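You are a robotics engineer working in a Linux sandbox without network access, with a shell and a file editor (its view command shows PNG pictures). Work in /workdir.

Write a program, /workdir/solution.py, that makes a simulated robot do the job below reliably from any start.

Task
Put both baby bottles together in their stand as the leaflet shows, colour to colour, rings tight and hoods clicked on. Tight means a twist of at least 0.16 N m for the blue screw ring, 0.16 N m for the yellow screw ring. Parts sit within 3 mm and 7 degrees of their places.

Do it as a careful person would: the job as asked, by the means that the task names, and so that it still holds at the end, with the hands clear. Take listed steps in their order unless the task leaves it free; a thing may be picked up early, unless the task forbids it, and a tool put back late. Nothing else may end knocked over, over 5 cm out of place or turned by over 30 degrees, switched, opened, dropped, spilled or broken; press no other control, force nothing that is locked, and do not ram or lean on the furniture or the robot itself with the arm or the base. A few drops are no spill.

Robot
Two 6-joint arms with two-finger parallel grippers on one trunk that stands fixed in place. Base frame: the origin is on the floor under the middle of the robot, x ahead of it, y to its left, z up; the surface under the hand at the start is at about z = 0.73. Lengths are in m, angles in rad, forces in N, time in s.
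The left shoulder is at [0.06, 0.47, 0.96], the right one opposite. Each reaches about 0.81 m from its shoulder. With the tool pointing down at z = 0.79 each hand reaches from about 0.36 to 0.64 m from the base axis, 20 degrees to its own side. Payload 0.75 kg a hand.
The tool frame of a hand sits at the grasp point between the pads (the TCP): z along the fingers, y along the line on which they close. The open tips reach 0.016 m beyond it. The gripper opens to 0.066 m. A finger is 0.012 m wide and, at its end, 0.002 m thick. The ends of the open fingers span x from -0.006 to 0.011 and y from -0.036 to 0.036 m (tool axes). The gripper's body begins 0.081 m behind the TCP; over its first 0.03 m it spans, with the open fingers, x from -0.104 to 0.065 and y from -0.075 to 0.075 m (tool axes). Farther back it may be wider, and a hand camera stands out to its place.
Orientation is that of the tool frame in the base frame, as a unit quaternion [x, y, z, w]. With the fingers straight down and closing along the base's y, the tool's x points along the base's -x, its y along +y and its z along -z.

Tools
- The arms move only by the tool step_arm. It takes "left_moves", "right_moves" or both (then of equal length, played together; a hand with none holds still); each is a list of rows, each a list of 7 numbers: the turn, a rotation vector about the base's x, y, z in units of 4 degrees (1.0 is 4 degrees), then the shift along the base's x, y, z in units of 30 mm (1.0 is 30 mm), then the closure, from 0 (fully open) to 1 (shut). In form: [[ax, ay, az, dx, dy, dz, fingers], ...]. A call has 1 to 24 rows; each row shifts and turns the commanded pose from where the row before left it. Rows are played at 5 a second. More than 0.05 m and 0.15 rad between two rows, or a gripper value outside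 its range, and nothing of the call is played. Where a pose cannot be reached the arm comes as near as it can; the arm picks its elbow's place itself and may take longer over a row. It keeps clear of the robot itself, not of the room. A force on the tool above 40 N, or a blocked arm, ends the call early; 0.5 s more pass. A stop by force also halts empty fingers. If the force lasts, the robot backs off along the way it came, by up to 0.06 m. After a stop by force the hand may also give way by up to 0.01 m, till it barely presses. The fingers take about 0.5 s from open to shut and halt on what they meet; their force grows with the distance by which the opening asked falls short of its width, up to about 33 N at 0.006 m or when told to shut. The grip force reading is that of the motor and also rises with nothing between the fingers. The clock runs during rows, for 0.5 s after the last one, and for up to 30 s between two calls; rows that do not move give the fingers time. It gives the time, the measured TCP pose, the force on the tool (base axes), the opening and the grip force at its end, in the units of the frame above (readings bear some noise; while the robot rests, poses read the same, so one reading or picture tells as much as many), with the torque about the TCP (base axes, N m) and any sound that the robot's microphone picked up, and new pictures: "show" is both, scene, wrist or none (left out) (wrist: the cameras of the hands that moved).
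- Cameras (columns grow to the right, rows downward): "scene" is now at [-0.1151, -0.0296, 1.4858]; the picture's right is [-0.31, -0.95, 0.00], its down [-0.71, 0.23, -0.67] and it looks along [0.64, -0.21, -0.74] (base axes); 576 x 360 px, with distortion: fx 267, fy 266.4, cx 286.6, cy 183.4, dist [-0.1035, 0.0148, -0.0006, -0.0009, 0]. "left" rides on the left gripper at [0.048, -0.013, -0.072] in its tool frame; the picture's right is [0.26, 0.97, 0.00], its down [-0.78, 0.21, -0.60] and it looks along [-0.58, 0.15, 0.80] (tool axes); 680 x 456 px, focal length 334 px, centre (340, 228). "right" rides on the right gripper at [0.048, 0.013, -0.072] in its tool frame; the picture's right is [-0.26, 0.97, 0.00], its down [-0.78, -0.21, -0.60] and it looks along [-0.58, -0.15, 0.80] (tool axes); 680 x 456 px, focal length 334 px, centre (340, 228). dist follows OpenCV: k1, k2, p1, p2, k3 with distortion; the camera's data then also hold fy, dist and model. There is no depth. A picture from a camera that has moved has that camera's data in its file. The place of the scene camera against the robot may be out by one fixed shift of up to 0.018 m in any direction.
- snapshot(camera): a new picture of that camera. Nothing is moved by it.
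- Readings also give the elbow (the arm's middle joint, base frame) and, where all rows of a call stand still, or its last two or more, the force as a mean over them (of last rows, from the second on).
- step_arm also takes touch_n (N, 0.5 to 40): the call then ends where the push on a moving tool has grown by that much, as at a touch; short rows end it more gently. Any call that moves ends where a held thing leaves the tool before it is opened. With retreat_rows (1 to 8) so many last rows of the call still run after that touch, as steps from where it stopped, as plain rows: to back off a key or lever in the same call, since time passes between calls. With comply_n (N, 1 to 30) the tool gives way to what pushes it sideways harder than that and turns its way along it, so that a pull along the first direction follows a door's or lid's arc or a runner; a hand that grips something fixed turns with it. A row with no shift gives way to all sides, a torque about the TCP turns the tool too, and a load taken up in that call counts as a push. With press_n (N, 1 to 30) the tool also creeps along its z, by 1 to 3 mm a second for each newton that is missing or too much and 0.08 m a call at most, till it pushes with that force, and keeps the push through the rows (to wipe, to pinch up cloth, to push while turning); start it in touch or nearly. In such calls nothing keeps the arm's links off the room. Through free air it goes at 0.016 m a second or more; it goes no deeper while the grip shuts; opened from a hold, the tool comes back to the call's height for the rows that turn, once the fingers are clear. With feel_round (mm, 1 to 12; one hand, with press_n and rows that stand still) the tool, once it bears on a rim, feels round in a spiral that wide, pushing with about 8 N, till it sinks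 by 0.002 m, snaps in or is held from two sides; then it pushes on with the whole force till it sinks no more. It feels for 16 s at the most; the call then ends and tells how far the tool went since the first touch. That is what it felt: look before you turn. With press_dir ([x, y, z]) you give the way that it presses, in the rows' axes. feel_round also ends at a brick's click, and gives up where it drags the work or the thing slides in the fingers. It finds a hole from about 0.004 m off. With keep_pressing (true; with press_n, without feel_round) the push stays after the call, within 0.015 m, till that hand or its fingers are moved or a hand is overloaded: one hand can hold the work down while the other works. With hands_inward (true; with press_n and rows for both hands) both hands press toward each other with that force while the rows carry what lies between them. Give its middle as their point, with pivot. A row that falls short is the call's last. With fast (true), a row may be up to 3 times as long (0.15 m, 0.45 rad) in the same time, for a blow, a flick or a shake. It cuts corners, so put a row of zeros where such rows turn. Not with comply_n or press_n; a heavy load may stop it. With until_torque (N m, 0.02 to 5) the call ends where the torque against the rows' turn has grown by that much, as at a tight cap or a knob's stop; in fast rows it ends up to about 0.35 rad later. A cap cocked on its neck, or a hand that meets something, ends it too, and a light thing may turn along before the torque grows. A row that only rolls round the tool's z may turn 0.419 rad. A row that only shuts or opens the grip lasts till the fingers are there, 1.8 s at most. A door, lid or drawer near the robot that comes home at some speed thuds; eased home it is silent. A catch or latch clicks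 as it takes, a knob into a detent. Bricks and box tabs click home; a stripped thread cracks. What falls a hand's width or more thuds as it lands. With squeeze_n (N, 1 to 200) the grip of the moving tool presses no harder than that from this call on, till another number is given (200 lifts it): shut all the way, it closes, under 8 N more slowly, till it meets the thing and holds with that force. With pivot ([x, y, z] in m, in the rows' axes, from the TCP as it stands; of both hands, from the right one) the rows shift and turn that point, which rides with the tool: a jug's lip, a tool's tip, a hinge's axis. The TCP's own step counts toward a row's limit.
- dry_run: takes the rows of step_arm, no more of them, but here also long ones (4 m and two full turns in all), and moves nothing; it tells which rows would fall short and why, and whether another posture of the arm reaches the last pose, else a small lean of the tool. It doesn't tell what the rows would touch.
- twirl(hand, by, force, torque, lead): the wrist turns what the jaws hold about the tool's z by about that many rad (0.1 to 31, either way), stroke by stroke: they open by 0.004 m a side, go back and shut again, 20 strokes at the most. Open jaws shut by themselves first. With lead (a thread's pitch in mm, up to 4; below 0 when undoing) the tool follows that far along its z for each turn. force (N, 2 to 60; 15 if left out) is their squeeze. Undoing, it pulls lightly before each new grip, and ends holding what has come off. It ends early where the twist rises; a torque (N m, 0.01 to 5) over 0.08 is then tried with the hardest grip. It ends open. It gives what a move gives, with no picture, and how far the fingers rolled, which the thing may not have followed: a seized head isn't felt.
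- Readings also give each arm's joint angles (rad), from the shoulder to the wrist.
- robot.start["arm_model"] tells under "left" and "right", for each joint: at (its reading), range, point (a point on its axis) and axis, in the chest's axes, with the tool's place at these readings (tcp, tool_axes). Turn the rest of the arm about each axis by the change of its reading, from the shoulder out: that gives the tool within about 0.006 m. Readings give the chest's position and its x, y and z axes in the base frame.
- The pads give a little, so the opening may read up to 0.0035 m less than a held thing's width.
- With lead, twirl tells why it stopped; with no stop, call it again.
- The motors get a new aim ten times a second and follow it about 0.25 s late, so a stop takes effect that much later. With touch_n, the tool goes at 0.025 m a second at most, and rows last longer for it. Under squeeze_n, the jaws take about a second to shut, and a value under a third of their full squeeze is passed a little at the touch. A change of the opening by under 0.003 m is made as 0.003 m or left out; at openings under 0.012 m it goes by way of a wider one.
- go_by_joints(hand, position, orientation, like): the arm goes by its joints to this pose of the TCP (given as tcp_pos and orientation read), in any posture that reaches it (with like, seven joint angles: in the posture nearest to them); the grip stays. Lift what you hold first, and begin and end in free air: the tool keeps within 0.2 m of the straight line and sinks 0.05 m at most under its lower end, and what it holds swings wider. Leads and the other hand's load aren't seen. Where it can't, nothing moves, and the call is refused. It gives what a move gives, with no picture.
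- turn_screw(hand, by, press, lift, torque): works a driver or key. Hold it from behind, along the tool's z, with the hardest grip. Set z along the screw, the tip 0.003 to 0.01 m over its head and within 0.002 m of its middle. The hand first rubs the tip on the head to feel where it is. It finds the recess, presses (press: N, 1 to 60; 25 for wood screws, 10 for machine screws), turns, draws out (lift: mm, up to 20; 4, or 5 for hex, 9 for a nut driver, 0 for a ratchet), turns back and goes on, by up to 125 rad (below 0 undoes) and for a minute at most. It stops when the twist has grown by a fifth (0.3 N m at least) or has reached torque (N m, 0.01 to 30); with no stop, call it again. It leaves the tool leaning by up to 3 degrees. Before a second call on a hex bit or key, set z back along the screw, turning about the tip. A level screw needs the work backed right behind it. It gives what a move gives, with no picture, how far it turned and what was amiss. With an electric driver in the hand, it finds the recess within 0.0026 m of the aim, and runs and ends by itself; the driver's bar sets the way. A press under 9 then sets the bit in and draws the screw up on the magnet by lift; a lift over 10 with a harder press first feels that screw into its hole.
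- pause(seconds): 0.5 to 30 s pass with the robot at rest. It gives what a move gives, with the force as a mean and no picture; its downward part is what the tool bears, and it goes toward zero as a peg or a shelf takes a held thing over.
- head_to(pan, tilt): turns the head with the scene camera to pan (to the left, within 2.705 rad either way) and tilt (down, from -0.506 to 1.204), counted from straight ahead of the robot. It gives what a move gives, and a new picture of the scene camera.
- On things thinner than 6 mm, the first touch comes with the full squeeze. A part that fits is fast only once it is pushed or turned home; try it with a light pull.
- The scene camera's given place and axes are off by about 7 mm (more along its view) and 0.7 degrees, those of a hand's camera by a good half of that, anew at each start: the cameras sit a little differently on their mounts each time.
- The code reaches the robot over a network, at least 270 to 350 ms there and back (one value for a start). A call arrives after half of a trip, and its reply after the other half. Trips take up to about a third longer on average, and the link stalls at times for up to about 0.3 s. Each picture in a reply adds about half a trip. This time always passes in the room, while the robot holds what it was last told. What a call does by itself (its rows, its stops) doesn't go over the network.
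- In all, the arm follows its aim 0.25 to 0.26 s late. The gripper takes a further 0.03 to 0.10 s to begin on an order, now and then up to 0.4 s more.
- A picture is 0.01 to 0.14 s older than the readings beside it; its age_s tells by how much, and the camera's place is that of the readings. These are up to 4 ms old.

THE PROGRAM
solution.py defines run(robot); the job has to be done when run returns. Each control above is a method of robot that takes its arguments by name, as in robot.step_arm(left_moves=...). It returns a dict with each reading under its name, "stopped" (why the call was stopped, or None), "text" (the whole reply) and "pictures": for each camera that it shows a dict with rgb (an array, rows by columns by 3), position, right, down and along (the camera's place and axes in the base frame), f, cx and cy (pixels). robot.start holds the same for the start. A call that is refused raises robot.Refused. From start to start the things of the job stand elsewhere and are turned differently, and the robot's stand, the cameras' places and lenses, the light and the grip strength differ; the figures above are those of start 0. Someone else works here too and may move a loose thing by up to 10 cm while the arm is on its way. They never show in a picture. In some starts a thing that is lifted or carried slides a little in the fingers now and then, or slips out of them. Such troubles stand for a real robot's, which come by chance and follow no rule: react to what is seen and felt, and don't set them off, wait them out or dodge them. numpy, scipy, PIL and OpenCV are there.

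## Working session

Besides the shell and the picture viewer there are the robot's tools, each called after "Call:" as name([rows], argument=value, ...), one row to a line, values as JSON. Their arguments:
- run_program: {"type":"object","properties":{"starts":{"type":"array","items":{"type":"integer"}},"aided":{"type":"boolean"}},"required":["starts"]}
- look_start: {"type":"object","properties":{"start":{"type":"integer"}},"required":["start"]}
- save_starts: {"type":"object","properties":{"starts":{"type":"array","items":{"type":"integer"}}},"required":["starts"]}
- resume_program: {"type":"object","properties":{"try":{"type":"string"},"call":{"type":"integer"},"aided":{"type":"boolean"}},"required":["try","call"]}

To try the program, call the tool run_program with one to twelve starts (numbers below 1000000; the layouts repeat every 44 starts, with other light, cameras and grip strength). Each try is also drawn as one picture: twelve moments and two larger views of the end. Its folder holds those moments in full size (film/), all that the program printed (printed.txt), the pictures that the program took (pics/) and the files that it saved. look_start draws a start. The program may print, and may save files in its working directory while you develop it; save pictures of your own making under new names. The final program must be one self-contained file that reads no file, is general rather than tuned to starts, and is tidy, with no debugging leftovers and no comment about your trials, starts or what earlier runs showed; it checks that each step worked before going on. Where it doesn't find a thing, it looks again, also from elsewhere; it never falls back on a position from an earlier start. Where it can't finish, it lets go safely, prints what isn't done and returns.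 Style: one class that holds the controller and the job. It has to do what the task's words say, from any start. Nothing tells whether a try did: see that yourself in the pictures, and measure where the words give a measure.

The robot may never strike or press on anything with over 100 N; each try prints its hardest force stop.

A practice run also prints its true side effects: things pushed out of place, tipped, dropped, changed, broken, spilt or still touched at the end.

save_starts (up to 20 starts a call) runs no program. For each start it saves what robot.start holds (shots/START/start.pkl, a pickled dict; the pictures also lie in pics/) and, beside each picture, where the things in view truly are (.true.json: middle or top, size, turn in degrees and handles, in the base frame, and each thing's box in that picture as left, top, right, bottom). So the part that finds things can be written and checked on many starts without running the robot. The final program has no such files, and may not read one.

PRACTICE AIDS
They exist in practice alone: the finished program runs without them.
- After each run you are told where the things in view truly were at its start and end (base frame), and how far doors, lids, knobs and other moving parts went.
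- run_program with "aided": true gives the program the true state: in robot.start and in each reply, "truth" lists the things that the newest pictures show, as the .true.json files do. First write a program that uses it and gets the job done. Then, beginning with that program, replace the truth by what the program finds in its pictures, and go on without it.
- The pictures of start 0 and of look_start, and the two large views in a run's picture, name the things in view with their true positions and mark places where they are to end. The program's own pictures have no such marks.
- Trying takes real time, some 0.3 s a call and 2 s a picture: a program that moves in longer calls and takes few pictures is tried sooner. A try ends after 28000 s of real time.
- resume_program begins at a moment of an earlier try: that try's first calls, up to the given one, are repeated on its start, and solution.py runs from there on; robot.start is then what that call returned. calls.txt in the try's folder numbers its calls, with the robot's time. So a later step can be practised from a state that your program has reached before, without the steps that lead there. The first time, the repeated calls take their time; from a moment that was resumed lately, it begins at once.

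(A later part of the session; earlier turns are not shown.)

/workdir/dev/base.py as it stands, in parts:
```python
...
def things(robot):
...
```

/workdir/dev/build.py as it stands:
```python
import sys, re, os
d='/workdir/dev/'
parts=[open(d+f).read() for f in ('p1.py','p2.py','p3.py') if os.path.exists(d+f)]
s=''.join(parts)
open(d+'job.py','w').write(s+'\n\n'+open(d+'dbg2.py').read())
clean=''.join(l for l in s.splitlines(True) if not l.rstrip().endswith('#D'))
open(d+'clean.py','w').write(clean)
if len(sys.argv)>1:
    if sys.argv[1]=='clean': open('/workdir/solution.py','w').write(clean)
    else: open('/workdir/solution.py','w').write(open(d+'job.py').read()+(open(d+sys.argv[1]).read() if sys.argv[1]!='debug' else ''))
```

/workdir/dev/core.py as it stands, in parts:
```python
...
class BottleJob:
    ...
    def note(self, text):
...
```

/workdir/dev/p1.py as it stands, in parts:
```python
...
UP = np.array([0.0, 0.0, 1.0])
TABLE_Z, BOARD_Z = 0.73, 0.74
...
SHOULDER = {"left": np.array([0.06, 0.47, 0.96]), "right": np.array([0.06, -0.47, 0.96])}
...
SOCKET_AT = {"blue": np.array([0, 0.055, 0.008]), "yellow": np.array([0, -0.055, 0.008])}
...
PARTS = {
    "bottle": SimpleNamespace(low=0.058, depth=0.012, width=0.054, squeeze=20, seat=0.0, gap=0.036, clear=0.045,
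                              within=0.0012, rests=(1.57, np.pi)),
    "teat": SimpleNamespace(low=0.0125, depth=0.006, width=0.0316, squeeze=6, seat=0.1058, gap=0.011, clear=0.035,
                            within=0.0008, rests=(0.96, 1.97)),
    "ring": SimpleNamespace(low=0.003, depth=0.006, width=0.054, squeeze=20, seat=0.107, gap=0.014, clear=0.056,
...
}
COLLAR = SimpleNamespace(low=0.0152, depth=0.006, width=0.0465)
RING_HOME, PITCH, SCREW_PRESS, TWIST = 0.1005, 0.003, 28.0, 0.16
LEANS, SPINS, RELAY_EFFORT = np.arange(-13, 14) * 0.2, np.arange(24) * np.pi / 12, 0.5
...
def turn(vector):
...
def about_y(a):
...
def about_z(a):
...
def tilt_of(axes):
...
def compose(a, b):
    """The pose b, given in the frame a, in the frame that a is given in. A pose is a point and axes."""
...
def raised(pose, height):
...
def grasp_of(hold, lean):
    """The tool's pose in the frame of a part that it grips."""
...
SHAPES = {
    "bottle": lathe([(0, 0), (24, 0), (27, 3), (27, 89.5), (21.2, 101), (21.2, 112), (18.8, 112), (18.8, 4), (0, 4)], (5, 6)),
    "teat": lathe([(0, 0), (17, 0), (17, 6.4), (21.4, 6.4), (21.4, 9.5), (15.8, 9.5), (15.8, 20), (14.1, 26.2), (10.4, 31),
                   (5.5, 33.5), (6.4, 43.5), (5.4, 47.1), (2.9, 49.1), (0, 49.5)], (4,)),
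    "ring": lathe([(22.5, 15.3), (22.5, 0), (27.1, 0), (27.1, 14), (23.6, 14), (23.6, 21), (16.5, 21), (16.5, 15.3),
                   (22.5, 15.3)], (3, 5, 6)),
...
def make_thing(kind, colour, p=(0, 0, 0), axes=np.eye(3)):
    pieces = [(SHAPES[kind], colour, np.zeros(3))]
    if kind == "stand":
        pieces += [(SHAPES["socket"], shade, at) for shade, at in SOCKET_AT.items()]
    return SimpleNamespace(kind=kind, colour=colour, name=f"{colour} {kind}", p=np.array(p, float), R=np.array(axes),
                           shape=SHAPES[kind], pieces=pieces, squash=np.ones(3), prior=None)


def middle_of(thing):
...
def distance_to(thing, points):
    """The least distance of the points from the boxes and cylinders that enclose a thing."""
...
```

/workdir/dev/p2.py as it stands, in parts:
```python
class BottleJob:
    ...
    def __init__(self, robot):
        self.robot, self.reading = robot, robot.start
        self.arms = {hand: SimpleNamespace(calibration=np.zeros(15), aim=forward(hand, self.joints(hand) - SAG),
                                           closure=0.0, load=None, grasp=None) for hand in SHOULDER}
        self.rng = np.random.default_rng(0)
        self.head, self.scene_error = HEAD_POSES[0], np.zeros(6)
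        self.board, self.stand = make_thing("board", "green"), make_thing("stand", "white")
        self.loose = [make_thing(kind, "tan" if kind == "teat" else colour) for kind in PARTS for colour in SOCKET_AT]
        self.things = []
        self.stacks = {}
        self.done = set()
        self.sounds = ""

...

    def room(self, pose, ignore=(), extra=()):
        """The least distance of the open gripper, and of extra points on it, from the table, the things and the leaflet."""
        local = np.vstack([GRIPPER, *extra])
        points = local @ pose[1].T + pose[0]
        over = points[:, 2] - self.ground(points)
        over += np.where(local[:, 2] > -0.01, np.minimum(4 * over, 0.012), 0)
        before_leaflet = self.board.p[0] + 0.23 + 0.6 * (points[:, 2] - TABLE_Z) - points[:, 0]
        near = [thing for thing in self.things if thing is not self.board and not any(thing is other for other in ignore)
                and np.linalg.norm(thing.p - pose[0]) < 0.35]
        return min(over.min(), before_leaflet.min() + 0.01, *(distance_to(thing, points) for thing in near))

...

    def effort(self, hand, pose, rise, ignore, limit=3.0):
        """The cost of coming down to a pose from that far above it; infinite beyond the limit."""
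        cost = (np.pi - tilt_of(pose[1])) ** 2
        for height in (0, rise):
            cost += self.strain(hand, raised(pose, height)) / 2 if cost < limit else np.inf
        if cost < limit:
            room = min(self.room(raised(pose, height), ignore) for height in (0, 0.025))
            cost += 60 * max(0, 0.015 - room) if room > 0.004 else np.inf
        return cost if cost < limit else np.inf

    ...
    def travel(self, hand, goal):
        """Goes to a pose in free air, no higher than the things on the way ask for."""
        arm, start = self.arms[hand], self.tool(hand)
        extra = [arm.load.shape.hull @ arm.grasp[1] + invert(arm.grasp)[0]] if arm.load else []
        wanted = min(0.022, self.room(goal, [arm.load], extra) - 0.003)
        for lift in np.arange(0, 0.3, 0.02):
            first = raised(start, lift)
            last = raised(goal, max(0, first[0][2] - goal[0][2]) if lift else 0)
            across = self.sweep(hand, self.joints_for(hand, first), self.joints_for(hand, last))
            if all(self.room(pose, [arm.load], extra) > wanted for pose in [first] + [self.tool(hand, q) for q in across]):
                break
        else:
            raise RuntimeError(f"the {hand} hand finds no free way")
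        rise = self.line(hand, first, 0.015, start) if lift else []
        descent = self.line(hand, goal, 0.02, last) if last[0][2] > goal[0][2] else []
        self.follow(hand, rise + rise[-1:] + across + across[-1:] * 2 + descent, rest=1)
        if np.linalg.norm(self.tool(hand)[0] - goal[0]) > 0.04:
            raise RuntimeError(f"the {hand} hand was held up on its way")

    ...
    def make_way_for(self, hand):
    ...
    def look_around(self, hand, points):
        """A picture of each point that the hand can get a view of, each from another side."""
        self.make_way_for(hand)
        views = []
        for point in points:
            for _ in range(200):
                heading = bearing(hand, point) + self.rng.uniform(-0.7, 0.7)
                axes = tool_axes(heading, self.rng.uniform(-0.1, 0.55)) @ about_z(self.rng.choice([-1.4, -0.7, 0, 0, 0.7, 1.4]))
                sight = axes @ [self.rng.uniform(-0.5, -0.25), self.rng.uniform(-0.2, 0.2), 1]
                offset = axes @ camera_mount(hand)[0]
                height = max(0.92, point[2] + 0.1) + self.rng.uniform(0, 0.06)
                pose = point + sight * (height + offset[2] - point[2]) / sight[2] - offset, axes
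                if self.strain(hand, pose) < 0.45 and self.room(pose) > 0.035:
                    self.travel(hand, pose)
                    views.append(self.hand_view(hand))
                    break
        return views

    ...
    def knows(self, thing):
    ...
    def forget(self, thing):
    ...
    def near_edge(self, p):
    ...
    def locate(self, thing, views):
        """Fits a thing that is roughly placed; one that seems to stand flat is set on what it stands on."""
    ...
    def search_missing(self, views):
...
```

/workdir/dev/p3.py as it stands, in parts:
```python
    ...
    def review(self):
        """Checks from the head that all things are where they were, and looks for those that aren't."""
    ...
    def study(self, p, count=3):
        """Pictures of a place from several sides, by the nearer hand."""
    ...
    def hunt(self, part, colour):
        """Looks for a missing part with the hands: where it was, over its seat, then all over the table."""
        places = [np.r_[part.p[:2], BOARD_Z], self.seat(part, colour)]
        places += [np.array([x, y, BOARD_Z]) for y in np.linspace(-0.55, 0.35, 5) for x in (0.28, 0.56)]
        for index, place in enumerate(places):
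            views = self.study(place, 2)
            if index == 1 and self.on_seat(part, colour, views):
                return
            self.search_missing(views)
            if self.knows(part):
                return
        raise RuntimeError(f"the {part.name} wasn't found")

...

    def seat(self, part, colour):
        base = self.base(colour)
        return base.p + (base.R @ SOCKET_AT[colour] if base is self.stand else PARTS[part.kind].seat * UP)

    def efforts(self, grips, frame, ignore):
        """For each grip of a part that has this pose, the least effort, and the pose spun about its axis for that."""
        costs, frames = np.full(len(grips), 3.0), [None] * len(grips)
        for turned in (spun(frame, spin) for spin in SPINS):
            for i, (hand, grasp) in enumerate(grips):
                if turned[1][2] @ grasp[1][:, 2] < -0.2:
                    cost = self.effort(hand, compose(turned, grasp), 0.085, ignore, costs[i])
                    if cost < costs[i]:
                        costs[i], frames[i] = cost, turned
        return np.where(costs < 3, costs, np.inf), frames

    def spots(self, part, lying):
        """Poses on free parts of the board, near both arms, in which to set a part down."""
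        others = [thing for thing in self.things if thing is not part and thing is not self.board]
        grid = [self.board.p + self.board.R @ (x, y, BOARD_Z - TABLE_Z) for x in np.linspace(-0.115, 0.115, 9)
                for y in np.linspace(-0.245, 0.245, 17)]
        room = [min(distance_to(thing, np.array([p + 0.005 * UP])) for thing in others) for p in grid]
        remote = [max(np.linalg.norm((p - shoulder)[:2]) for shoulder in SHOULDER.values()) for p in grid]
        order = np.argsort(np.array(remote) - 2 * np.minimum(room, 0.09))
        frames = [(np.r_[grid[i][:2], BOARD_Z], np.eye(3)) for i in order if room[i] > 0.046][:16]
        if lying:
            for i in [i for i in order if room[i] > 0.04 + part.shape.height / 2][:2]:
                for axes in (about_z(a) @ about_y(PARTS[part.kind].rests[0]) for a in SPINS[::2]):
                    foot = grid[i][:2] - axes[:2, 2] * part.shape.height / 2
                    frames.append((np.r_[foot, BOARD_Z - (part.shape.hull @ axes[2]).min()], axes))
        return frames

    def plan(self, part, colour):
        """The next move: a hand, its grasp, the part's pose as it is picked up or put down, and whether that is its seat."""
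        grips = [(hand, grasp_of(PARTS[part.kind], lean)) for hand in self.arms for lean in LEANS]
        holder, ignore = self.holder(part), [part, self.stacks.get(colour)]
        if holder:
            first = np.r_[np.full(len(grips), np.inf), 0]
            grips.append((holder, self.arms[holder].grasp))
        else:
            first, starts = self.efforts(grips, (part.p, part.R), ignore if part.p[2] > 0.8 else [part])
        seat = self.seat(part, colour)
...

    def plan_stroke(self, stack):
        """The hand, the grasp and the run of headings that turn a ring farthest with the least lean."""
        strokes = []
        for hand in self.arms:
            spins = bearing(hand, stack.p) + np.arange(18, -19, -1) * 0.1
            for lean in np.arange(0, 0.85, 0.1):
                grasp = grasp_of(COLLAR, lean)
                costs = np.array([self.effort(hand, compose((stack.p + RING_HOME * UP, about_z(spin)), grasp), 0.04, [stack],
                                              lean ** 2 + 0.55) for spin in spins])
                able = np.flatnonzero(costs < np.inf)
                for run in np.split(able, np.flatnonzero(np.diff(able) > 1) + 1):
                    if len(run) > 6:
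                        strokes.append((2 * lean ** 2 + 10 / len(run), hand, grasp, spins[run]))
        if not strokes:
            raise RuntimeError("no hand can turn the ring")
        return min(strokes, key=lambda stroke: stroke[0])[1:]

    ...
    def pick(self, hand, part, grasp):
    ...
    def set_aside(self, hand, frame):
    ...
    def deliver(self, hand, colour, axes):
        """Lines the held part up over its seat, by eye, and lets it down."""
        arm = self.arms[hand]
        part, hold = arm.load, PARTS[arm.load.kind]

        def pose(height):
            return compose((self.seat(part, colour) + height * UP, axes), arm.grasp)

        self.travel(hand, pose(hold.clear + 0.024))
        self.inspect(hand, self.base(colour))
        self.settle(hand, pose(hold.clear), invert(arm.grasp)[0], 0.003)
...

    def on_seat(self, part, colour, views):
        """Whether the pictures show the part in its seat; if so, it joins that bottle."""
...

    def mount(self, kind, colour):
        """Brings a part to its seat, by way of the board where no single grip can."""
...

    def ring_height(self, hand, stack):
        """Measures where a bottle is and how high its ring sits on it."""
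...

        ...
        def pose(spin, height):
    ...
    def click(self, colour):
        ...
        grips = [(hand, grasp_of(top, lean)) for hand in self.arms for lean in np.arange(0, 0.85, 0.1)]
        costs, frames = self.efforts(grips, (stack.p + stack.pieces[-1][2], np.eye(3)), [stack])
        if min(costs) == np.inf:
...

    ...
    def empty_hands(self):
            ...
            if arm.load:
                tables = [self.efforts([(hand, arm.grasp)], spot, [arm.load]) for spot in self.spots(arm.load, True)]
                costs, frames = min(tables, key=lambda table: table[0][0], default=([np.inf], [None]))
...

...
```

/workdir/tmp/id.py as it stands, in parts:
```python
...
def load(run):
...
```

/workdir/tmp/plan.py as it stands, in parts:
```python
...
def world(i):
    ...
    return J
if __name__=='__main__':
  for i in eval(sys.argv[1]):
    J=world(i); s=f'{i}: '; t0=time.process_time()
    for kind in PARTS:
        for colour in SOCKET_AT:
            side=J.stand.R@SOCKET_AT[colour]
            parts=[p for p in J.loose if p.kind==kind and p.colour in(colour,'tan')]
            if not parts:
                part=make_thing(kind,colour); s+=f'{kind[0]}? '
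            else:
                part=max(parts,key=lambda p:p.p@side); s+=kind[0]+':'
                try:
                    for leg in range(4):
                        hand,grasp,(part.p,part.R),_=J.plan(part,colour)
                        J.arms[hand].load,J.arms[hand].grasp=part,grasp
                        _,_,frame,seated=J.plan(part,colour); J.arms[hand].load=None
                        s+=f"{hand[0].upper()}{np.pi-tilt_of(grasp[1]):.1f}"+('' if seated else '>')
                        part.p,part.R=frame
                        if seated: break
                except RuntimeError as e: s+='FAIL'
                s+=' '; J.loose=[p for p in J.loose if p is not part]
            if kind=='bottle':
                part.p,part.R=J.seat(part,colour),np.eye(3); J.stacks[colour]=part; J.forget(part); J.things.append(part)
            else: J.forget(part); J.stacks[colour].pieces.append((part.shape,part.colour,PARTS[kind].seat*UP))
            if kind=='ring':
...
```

```bash
cd /workdir; python3 - <<'EOF'
def sub(p,a,b,n=1):
    assert p.count(a)>=1,a
    return p.replace(a,b) if n==0 else p.replace(a,b,n)
p=open('dev/p1.py').read()
p=sub(p,'squash=np.ones(3), prior=None)','squash=np.ones(3), prior=None, shifted=False)')
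p=sub(p,'COLLAR = ','ORDER = [(kind, colour) for kind in PARTS for colour in SOCKET_AT]\nCOLLAR = ')
open('dev/p1.py','w').write(p)

p=open('dev/p2.py').read()
p=sub(p,'else colour) for kind in PARTS for colour in SOCKET_AT]','else colour) for kind, colour in ORDER]')
p=sub(p,'        self.done = set()\n','')
p=sub(p,'''    def room(self, pose, ignore=(), extra=()):
        """The least distance of the open gripper, and of extra points on it, from the table, the things and the leaflet."""''',
'''    def others(self, *ignored):
        return [thing for thing in self.things if not any(thing is other for other in (self.board, *ignored))]

    def room(self, pose, obstacles, extra=()):
        """The least distance of the open gripper, and of extra points on it, from the table, the leaflet and the obstacles."""''')
p=sub(p,'''        near = [thing for thing in self.things if thing is not self.board and not any(thing is other for other in ignore)
                and np.linalg.norm(thing.p - pose[0]) < 0.35]
''','''        near = [thing for thing in obstacles if np.linalg.norm(thing.p - pose[0]) < 0.35]
''')
p=sub(p,'rise, ignore, limit','rise, obstacles, limit')
p=sub(p,'self.room(raised(pose, height), ignore)','self.room(raised(pose, height), obstacles)')
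p=sub(p,'''        wanted = min(0.022, self.room(goal, [arm.load], extra) - 0.003)''','''        obstacles = self.others(arm.load)
        wanted = min(0.022, self.room(goal, obstacles, extra) - 0.003)''')
p=sub(p,'self.room(pose, [arm.load], extra)','self.room(pose, obstacles, extra)')
p=sub(p,'self.room(pose) > 0.035','self.room(pose, self.others()) > 0.035')
open('dev/p2.py','w').write(p)

p=open('dev/p3.py').read()
a=p.index('    def seat(self'); b=p.index('    def plan_stroke')
p=p[:a]+'''    def seat(self, part, colour):
        foot = self.stacks[colour].p if colour in self.stacks else self.stand.p + self.stand.R @ SOCKET_AT[colour]
        return foot + PARTS[part.kind].seat * UP

    def part_for(self, kind, colour):
        parts = [part for part in self.loose if part.kind == kind and part.colour in (colour, "tan")]
        return max(parts, key=lambda part: (bool(self.holder(part)), self.knows(part), part.p @ self.stand.R @ SOCKET_AT[colour]))

    def grips(self, part):
        return [(hand, grasp_of(PARTS[part.kind], lean)) for hand in self.arms for lean in LEANS]

    def efforts(self, grips, frame, obstacles):
        """For each grip of a part that has this pose, the least effort, and the pose spun about its axis for that."""
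        costs, frames = np.full(len(grips), 3.0), [None] * len(grips)
        for turned in (spun(frame, spin) for spin in SPINS):
            for i, (hand, grasp) in enumerate(grips):
                if turned[1][2] @ grasp[1][:, 2] < -0.2:
                    cost = self.effort(hand, compose(turned, grasp), 0.085, obstacles, costs[i])
                    if cost < costs[i]:
                        costs[i], frames[i] = cost, turned
        return np.where(costs < 3, costs, np.inf), frames

    def foresee(self, part):
        """What will stand in the way when it is this part's turn."""
        kinds = list(PARTS)[:list(PARTS).index(part.kind) + 1]
        towers = [make_thing("bottle", colour, self.stand.p + self.stand.R @ at) for colour, at in SOCKET_AT.items()]
        for tower in towers:
            tower.pieces = [(SHAPES[kind], tower.colour, PARTS[kind].seat * UP) for kind in kinds]
        return towers + [thing for thing in self.others(part) if thing.kind not in kinds[:-1]]

    def hemmed_in(self, part):
        """Whether a part can be gripped much better now than at its turn."""
        if part.shifted or not self.knows(part):
            return False
        now, later = (min(self.efforts(self.grips(part), (part.p, part.R), obstacles)[0])
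                      for obstacles in (self.others(part), self.foresee(part)))
        return later > max(0.65, now + 0.2)

    def spots(self, part, lying):
        """Poses on free parts of the board, near both arms, in which to set a part down."""
        grid = [self.board.p + self.board.R @ (x, y, BOARD_Z - TABLE_Z) for x in np.linspace(-0.115, 0.115, 13)
                for y in np.linspace(-0.245, 0.245, 25)]
        room = [min(distance_to(thing, np.array([p + 0.005 * UP])) for thing in self.others(part)) for p in grid]
        remote = [max(np.linalg.norm((p - shoulder)[:2]) for shoulder in SHOULDER.values()) for p in grid]
        order = np.argsort(np.array(remote) - 2 * np.minimum(room, 0.09))
        frames = []
        for i in order:
            if len(frames) < 18 and room[i] > 0.046 and all(np.linalg.norm(grid[i] - p) > 0.035 for p, _ in frames):
                frames.append((np.r_[grid[i][:2], BOARD_Z], np.eye(3)))
        for i in [i for i in order if lying and room[i] > 0.04 + part.shape.height / 2][:8:4]:
            for axes in (about_z(a) @ about_y(PARTS[part.kind].rests[0]) for a in SPINS[::2]):
                foot = grid[i][:2] - axes[:2, 2] * part.shape.height / 2
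                frames.append((np.r_[foot, BOARD_Z - (part.shape.hull @ axes[2]).min()], axes))
        return frames

    def plan(self, part, colour, early):
        """The next move: a hand, its grasp, the part's pose as it is picked up or put down, and whether that is its seat.

        A part goes by way of the board where no single grip serves well, or where it is too early for its seat."""
        grips, holder, seat = self.grips(part), self.holder(part), self.seat(part, colour)
        count, around_seat = len(grips), self.others(part, self.stacks.get(colour))
        if holder:
            first = np.r_[np.full(count, np.inf), 0]
            grips.append((holder, self.arms[holder].grasp))
        else:
            first, starts = self.efforts(grips, (part.p, part.R), around_seat if part.p[2] > 0.8 else self.others(part))
        onward, ends = self.efforts(grips, (seat, np.eye(3)), around_seat)
        rest = onward + (np.inf if early else 0)
        if min(first + rest) > RELAY_EFFORT + 0.6:
            lying = not any(cost < 1.5 and tilt_of(grasp[1]) > 2.1 for cost, (_, grasp) in zip(first, grips))
            obstacles = self.others(part) + (self.foresee(part)[:2] if early else [])
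            tables = [self.efforts(grips, spot, obstacles) for spot in self.spots(part, lying)]
            for costs, frames in tables * 2:
                detour = costs + RELAY_EFFORT + min((costs + onward)[:count])
                ends = [new if better else old for new, old, better in zip(frames, ends, detour < rest)]
                rest, onward = np.minimum(rest, detour), np.minimum(onward, detour)
        i = np.argmin(first + rest)
        if first[i] + rest[i] == np.inf:
            raise RuntimeError(f"no grip brings the {part.name} to its place")
        self.note(f"   plan {part.name}->{colour} {grips[i][0]} lean {np.pi - tilt_of(grips[i][1][1]):.2f} cost {first[i]:.2f}+{rest[i]:.2f} from {np.round(part.p, 3)} to {np.round(ends[i][0], 3)} tilt {tilt_of(ends[i][1]):.2f} early {early}")  #D
        return *grips[i], (ends if holder else starts)[i], ends[i][0] is seat

'''+p[b:]
p=sub(p,'''grasp), 0.04, [stack],
                                              lean ** 2 + 0.55) for spin in spins])''','''grasp), 0.04,
                                              self.others(stack), lean ** 2 + 0.55) for spin in spins])''')
p=sub(p,'np.eye(3)), [stack])','np.eye(3)), self.others(stack))')
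p=sub(p,'spot, [arm.load])','spot, self.others(arm.load))')
a=p.index('    def mount(self'); b=p.index('    def ring_height')
p=p[:a]+'''    def next_part(self, kind, colour):
        """The part to handle now, its bottle's colour, and whether it is only to be moved out of a tight corner."""
        turns = [(self.part_for(*turn), turn[1], turn != (kind, colour)) for turn in ORDER[ORDER.index((kind, colour)):]]
        held = [turn for turn in turns if self.holder(turn[0])]
        return held[0] if held else next((turn for turn in turns[1:] if self.hemmed_in(turn[0])), turns[0])

    def mount(self, kind, colour):
        """Brings a part to its seat; first moves aside the parts that would be out of reach later."""
        for _ in range(8):
            self.review()
            part, bottle, early = self.next_part(kind, colour)
            if not self.knows(part) and self.hunt(part, bottle):
                return
            if not self.holder(part):
                part.shifted |= early
                if tilt_of(part.R) > 0.03 or self.near_edge(part.p):
                    self.locate(part, self.study(middle_of(part)))
                hand, grasp, (part.p, part.R), _ = self.plan(part, bottle, early)
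                self.make_way_for(hand)
                self.pick(hand, part, grasp)
            hand, _, frame, seated = self.plan(part, bottle, early)
            if not seated:
                self.set_aside(hand, frame)
            elif self.deliver(hand, colour, frame[1]):
                return
        raise RuntimeError(f"the {colour} bottle's {kind} isn't in its place")

'''+p[b:]
p=sub(p,'''        """Looks for a missing part with the hands: where it was, over its seat, then all over the table."""''','''        """Looks for a missing part where it was, in its seat, then all over the table; tells whether it is in its seat."""''')
p=sub(p,'''            if index == 1 and self.on_seat(part, colour, views):
                return
            self.search_missing(views)
            if self.knows(part):
                return
''','''            if index == 1 and self.on_seat(part, colour, views):
                return True
            self.search_missing(views)
            if self.knows(part):
                return False
''')
p=sub(p,'''        for kind in PARTS:
            for colour in SOCKET_AT:
                steps.append((f"set the {colour} bottle's {kind} in place", self.mount, kind, colour))
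                if kind == "ring":
                    steps.append((f"tighten the {colour} ring", self.tighten, colour))
                if kind == "hood":
                    steps.append((f"click the {colour} hood on", self.click, colour))
''','''        for kind, colour in ORDER:
            steps.append((f"put the {kind} for the {colour} socket in place", self.mount, kind, colour))
            if kind == "ring":
                steps.append((f"tighten the {colour} ring", self.tighten, colour))
            if kind == "hood":
                steps.append((f"click the {colour} hood on", self.click, colour))
''')
p=sub(p,'''        part, hold = arm.load, PARTS[arm.load.kind]

''','''        part, hold, self.sounds = arm.load, PARTS[arm.load.kind], ""

''')
p=sub(p,'''        turns = [(self.part_for(*turn), turn[1], turn != (kind, colour)) for turn in ORDER[ORDER.index((kind, colour)):]]
        held = [turn for turn in turns if self.holder(turn[0])]
        return held[0] if held else next((turn for turn in turns[1:] if self.hemmed_in(turn[0])), turns[0])''',
'''        queue = [(self.part_for(*step), step[1], step != (kind, colour)) for step in ORDER[ORDER.index((kind, colour)):]]
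        held = [entry for entry in queue if self.holder(entry[0])]
        return held[0] if held else next((entry for entry in queue[1:] if self.hemmed_in(entry[0])), queue[0])''')
open('dev/p3.py','w').write(p)

p=open('tmp/plan.py').read()
a=p.index("if __name__")
p=p[:a]+'''if __name__=='__main__':
  for i in eval(sys.argv[1]):
    J=world(i); s=f'{i}: '; t0=time.process_time()
    for kind,colour in ORDER:
        if not any(p.kind==kind and p.colour in(colour,'tan') for p in J.loose) or (kind=='teat' and sum(p.kind=='teat' for p in J.loose)<2):
            t=make_thing(kind,'tan' if kind=='teat' else colour,[.3,-.55-.001*len(s),.73]); J.loose.append(t); J.things.append(t); s+='? '
    for kind,colour in ORDER:
            try:
                for leg in range(8):
                    part,bottle,early=J.next_part(kind,colour); part.shifted|=early
                    s+=('*' if early else '')+part.kind[0]+':'
                    hand,grasp,(part.p,part.R),_=J.plan(part,bottle,early)
                    J.arms[hand].load,J.arms[hand].grasp=part,grasp
                    _,_,frame,seated=J.plan(part,bottle,early); J.arms[hand].load=None
                    s+=f"{hand[0].upper()}{np.pi-tilt_of(grasp[1]):.1f}"+('' if seated else '> ')
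                    part.p,part.R=frame
                    if seated: break
            except RuntimeError as e: s+='FAIL'; part=J.part_for(kind,colour)
            s+=' '; J.loose=[p for p in J.loose if p is not part]
            if kind=='bottle':
                part.p,part.R=J.seat(part,colour),np.eye(3); J.stacks[colour]=part; J.forget(part); J.things.append(part)
            else: J.forget(part); J.stacks[colour].pieces.append((part.shape,part.colour,PARTS[kind].seat*UP))
    print(s,f'{time.process_time()-t0:.0f}s',flush=True)
'''
open('tmp/plan.py','w').write(p)
EOF
python3 dev/build.py debug
(python3 tmp/plan.py "range(0,44,2)" > tmp/pa.txt 2>&1 &) ; python3 tmp/plan.py "range(1,44,2)" > tmp/pb.txt 2>&1; sleep 15; sort -n tmp/pa.txt tmp/pb.txt
```

```text
0: b:R0.2 b:R0.0 t:R0.2 t:R0.2 r:R0.0 r:R0.0 h:R0.4 h:R0.0  6s
1: *b:R0.4> *t:L0.4> b:R0.4 b:R0.2 t:L0.2 t:R0.2 r:R0.4 r:R0.4 h:L0.2 h:R0.2  13s
2: b:R0.6 b:R0.0 t:L0.2 t:R0.2 r:R0.4 r:L0.0> r:R0.2 h:L0.2 h:R0.2  10s
3: b:L0.2 b:R0.0 t:L0.2 t:R0.2 r:R0.4 r:L0.0> r:R0.2 h:L0.2 h:R0.2  12s
4: *t:L0.6> b:L0.2 b:R0.2 t:L0.2 t:R0.2 r:L0.2 r:R0.4 h:L0.2 h:R0.2  11s
5: b:L0.4 b:R0.0 t:L0.4 t:R0.2 r:R0.4 r:L0.0> r:R0.2 h:L0.2 h:R0.2  10s
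6: *r:R0.2> b:L0.2 b:R0.0 t:R0.4 t:L0.4> t:R0.0 r:R0.2 r:R0.0 h:L0.2 h:R0.2  18s
7: *t:L0.4> b:L0.2 b:R0.0 t:L0.2 t:R0.2 r:R0.4 r:R0.2 h:L0.2 h:R0.2  12s
8: *t:R0.4> b:L0.2 b:R0.0 t:L0.2 t:R0.2 r:L0.2 r:L0.0> r:R0.2 h:L0.2 h:R0.2  16s
9: b:L0.2 b:R0.2 t:L0.4 t:R0.2 r:R0.2> r:L0.4 r:R0.4 h:L0.4 h:R0.2  10s
10: b:L0.4 b:R0.2 t:L0.4 t:R0.2 r:R0.0> r:L0.4 r:L0.0> r:R0.2 h:L0.4 h:R0.4  15s
11: *t:R0.4> b:L0.4 b:R0.0 t:R0.4 t:R0.0 r:R0.4 r:L0.0> r:R0.0 h:L0.4 h:R0.0  17s
12: b:R0.0 b:R0.0 t:R0.0 t:R0.0 r:R0.0 r:R0.2 h:L0.4> h:R0.0 h:R0.2  10s
13: b:L0.2 b:R0.0 t:L0.4 t:R0.0 r:R0.2 r:R0.0 h:L0.2 h:R0.0  7s
14: *t:R0.4> b:L0.2 b:R0.2 t:L0.4 t:R0.2 r:R0.4 r:R0.4 h:L0.2 h:R0.2  11s
15: b:R0.4 b:R0.0 t:R0.0 t:R0.2 r:R0.0 r:R0.0 h:L0.4 h:R0.0  7s
16: *t:R0.6> b:L0.2 b:R0.2 t:L0.2 t:R0.2 r:R0.4 r:L0.2> r:R0.2 h:L0.4 h:R0.2  16s
17: *h:R0.4> b:L0.4 b:R0.2 t:L0.6 t:R0.2 r:R0.4 r:L0.2> r:R0.2 h:R0.4 h:R0.2  13s
18: b:L0.2 b:R0.0 t:L0.4 t:R0.4 r:R0.4 r:R0.6 h:L0.2 h:R0.2  7s
19: *t:L0.4> b:L0.2 b:R0.0 t:L0.2 t:R0.2 r:R0.4 r:R0.4 h:L0.2 h:R0.2  11s
20: b:L0.4 b:R0.0 t:L0.2 t:R0.0 r:R0.2 r:R0.2 h:L0.2 h:R0.0  6s
21: b:L0.2 b:R0.2 t:L0.4 t:R0.2 r:R0.4 r:L0.0> r:R0.2 h:L0.4 h:R0.2  10s
22: *h:R0.4> b:L0.2 b:R0.0 t:L0.2 t:R0.2 r:L0.2 r:R0.2 h:L0.2 h:R0.2  13s
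23: b:R0.2 b:R0.0 t:R0.2 t:R0.0 r:R0.0 r:R0.4 h:L0.4 h:R0.0  7s
24: b:R0.4 b:R0.0 t:R0.4 t:R0.0 r:R0.2 r:R0.2 h:L0.6 h:R0.0  7s
25: *t:R0.4> b:L0.2 b:R0.2 t:L0.2 t:R0.2 r:R0.4 r:L0.0> r:R0.2 h:L0.2 h:R0.2  17s
26: b:L0.2 b:R0.0 t:L0.2 t:R0.2 r:R0.4 r:R0.4 h:L0.2 h:R0.2  7s
27: *b:L0.4> b:R0.4 b:R0.0 t:L0.2 t:R0.2 r:R0.4 r:R0.2 h:L0.2 h:R0.2  10s
28: *t:L0.4> b:R0.4 b:R0.0 t:R0.4 t:R0.0 r:R0.4 r:R0.6 h:L0.4 h:R0.0  11s
29: b:L0.4 b:R0.0 t:R0.6 t:R0.2 r:L0.4 r:R0.6 h:L0.2 h:R0.2  7s
30: b:L0.2 b:R0.4 t:R0.2 t:R0.0 r:R0.2 r:L0.0> r:R0.0 h:L0.2 h:R0.0  12s
31: b:L0.2 b:R0.0 t:L0.2 t:R0.2 r:R0.4 r:R0.4 h:L0.4 h:R0.2  6s
32: *r:R0.4> b:L0.2 b:R0.0 t:L0.2 t:R0.4 r:R0.4 r:R0.2 h:L0.2 h:R0.2  12s
33: b:L0.2 b:R0.2 t:L0.2 t:R0.2 r:R0.4 r:R0.4 h:L0.2 h:R0.2  7s
34: *h:R0.4> b:L0.6> b:R0.2 b:R0.0 t:L0.4> t:R0.2 t:R0.0 r:R0.2 r:R0.2 h:R0.0 h:R0.0  22s
35: b:L0.2 b:R0.0 t:L0.4 t:R0.2 r:R0.4 r:R0.4 h:L0.2 h:R0.2  7s
36: b:L0.4 b:R0.2 t:L0.4 t:R0.4 r:R0.4 r:L0.6> r:R0.0 h:L0.4 h:R0.0  12s
37: *t:L0.6> b:L0.2 b:R0.0 t:L0.2 t:R0.2 r:R0.4 r:R0.2 h:L0.2 h:R0.2  11s
38: *t:R0.6> b:L0.4 b:R0.2 t:R0.4 t:R0.2 r:R0.4 r:L0.2> r:R0.2 h:R0.6 h:R0.2  14s
39: b:L0.2 b:R0.0 t:L0.2 t:R0.2 r:R0.4 r:R0.6 h:R0.6 h:R0.2  7s
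41: b:R0.4 b:R0.0 t:FAIL t:R0.2 r:R0.2 r:R0.0 h:R0.4 h:R0.0  11s
43: *r:R0.4> b:L0.2 b:R0.0 t:L0.2 t:R0.2 r:L0.2 r:R0.2 h:L0.2 h:R0.2  12s
```

```bash
cd /workdir; python3 - <<'EOF'
p=open('dev/p3.py').read()
a="next((entry for entry in queue[1:] if self.hemmed_in(entry[0])), queue[0])"
assert a in p
p=p.replace("        return held[0] if held else "+a,"        hemmed = (entry for entry in queue if entry[0].kind != kind and self.hemmed_in(entry[0]))\n        return held[0] if held else next(hemmed, queue[0])")
open('dev/p3.py','w').write(p)
EOF
python3 dev/build.py debug; python3 tmp/id.py 031_start41 | tail -22
```

```text
      guess tan teat 0.67 [ 0.609 -0.152  0.741] 0.49
      guess tan teat 0.68 [ 0.609 -0.153  0.742] 0.56
      guess tan teat 0.68 [ 0.611 -0.152  0.739] 0.50
      guess tan teat 0.66 [ 0.609 -0.152  0.741] 0.49
      guess tan teat 0.65 [ 0.612 -0.152  0.738] 0.50
      guess tan teat 0.65 [ 0.609 -0.151  0.741] 0.47
calibrate green board 0.98 white stand 0.96 blue bottle 0.94 yellow bottle 0.94 tan teat 0.94 blue ring 0.92 yellow ring 0.92 blue hood 0.95 yellow hood 0.98 tan teat 0.68
True 25.216335707
  green board    [ 0.424 -0.116  0.734] err [ 4.1 -1.  -1.1] tilt 0.1 true 0 low 0.0000
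  white stand    [ 0.454 -0.116  0.758] err [ 3.7 -1.  -0.7] tilt 0.1 true 0 low 0.0000
  blue bottle    [ 0.555 -0.069  0.796] err [ 3.8 -1.4  0.4] tilt 0.1 true 0 low 0.7403
  yellow bottle  [ 0.534 -0.295  0.797] err [ 3.2 -1.4  0.8] tilt 0.1 true 0 low 0.7407
  tan teat       [ 0.36  -0.202  0.765] err [ 3.6 -0.8  0.9] tilt 0.0 true 0 low 0.7402
  blue ring      [ 0.319 -0.304  0.75 ] err [ 3.4 -0.7  0. ] tilt 0.0 true 0 low 0.7395
  yellow ring    [0.329 0.009 0.75 ] err [ 4.2 -0.6  0.2] tilt 0.0 true 0 low 0.7396
  blue hood      [0.386 0.105 0.764] err [ 4.5 -0.7 -0.3] tilt 0.0 true 0 low 0.7397
  yellow hood    [ 0.426 -0.304  0.764] err [ 3.4 -1.   0. ] tilt 0.0 true 0 low 0.7400
  tan teat       [ 0.599 -0.153  0.763] err [-16.3  -1.6  18.9] tilt 28.8 true 111 low 0.7330
missing []
left [ 0.0002 -0.0044  0.005  -0.013  -0.0613  0.047   0.0005  0.003  -0.0034 -0.0043  0.006   0.0005 -0.0053  0.0016  0.0001]
right [-0.0141 -0.0045  0.0015  0.0361 -0.0002 -0.0001  0.0021 -0.0018 -0.003  -0.0022 -0.0029  0.0003  0.0024 -0.0019 -0.0002]
[ 0.00621012  0.00211888 -0.00267053 -0.00415942  0.00050545  0.00416383]
```

Call:
run_program(starts=[0], aided=true)

```text
start 0: the program ran to its end; ended at 640 s after 233 calls; force stops 0; side effects: none; picture: runs/032_start0/film.png
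truly, at the start (base frame, m): blue baby bottle middle [0.466, -0.013, 0.796], turned -61.0 degrees; bottle teat middle [0.339, -0.103, 0.764], turned 94.0 degrees; yellow baby bottle middle [0.465, -0.388, 0.796], turned 48.0 degrees; bottle teat middle [0.551, -0.147, 0.764], turned -139.0 degrees; blue screw ring middle [0.313, -0.388, 0.75], turned 42.0 degrees; blue bottle hood middle [0.43, 0.067, 0.764], turned 90.0 degrees; yellow screw ring middle [0.333, -0.008, 0.75], turned 71.0 degrees; yellow bottle hood middle [0.431, -0.49, 0.754], turned 66.0 degrees; green draining board middle [0.42, -0.165, 0.735], turned -90.0 degrees; bottle stand middle [0.45, -0.165, 0.759], turned -90.0 degrees
truly, at the end (base frame, m): blue baby bottle middle [0.453, -0.109, 0.804], turned -62.0 degrees; bottle teat middle [0.352, 0.099, 0.764], turned 98.0 degrees; yellow baby bottle middle [0.455, -0.219, 0.804], turned 62.0 degrees; bottle teat middle [0.52, -0.084, 0.757], turned 111.0 degrees; blue screw ring middle [0.313, -0.388, 0.75], turned 42.0 degrees; blue bottle hood middle [0.43, 0.067, 0.764], turned 90.0 degrees; yellow screw ring middle [0.333, -0.008, 0.75], turned 71.0 degrees; yellow bottle hood middle [0.431, -0.49, 0.754], turned 66.0 degrees; green draining board middle [0.42, -0.165, 0.735], turned -90.0 degrees; bottle stand middle [0.453, -0.165, 0.759], turned -89.0 degrees; bottle leaflet middle [0.731, -0.093, 0.863], turned -87.0 degrees
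Trouble: the right hand met something on its way down
Trouble: the right arm stopped short: stopped in row 14 (right hand): the held thing left the tool; the commanded pose is now the measured one
Trouble: the tan teat isn't seen clearly in the fingers
Trouble: the tan teat isn't seen clearly in the fingers
Trouble: the tan teat isn't seen clearly in the fingers
Trouble: the tan teat isn't seen clearly in the fingers
Trouble: the tan teat isn't seen clearly in the fingers
Not done: put the teat for the blue socket in place; put the teat for the yellow socket in place; put the ring for the blue socket in place; tighten the blue ring; put the ring for the yellow socket in place; tighten the yellow ring; put the hood for the blue socket in place; click the blue hood on; put the hood for the yellow socket in place; click the yellow hood on
Trouble: the right hand met something on its way down
Trouble: the right hand met something on its way down
Trouble: the right hand met something on its way down
Trouble: the right hand met something on its way down
Trouble: the right hand met something on its way down
Trouble: the right arm stopped short: stopped in row 1 (right hand): the held thing left the tool; the commanded pose is now the measured one
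Not done: clear the hands
```

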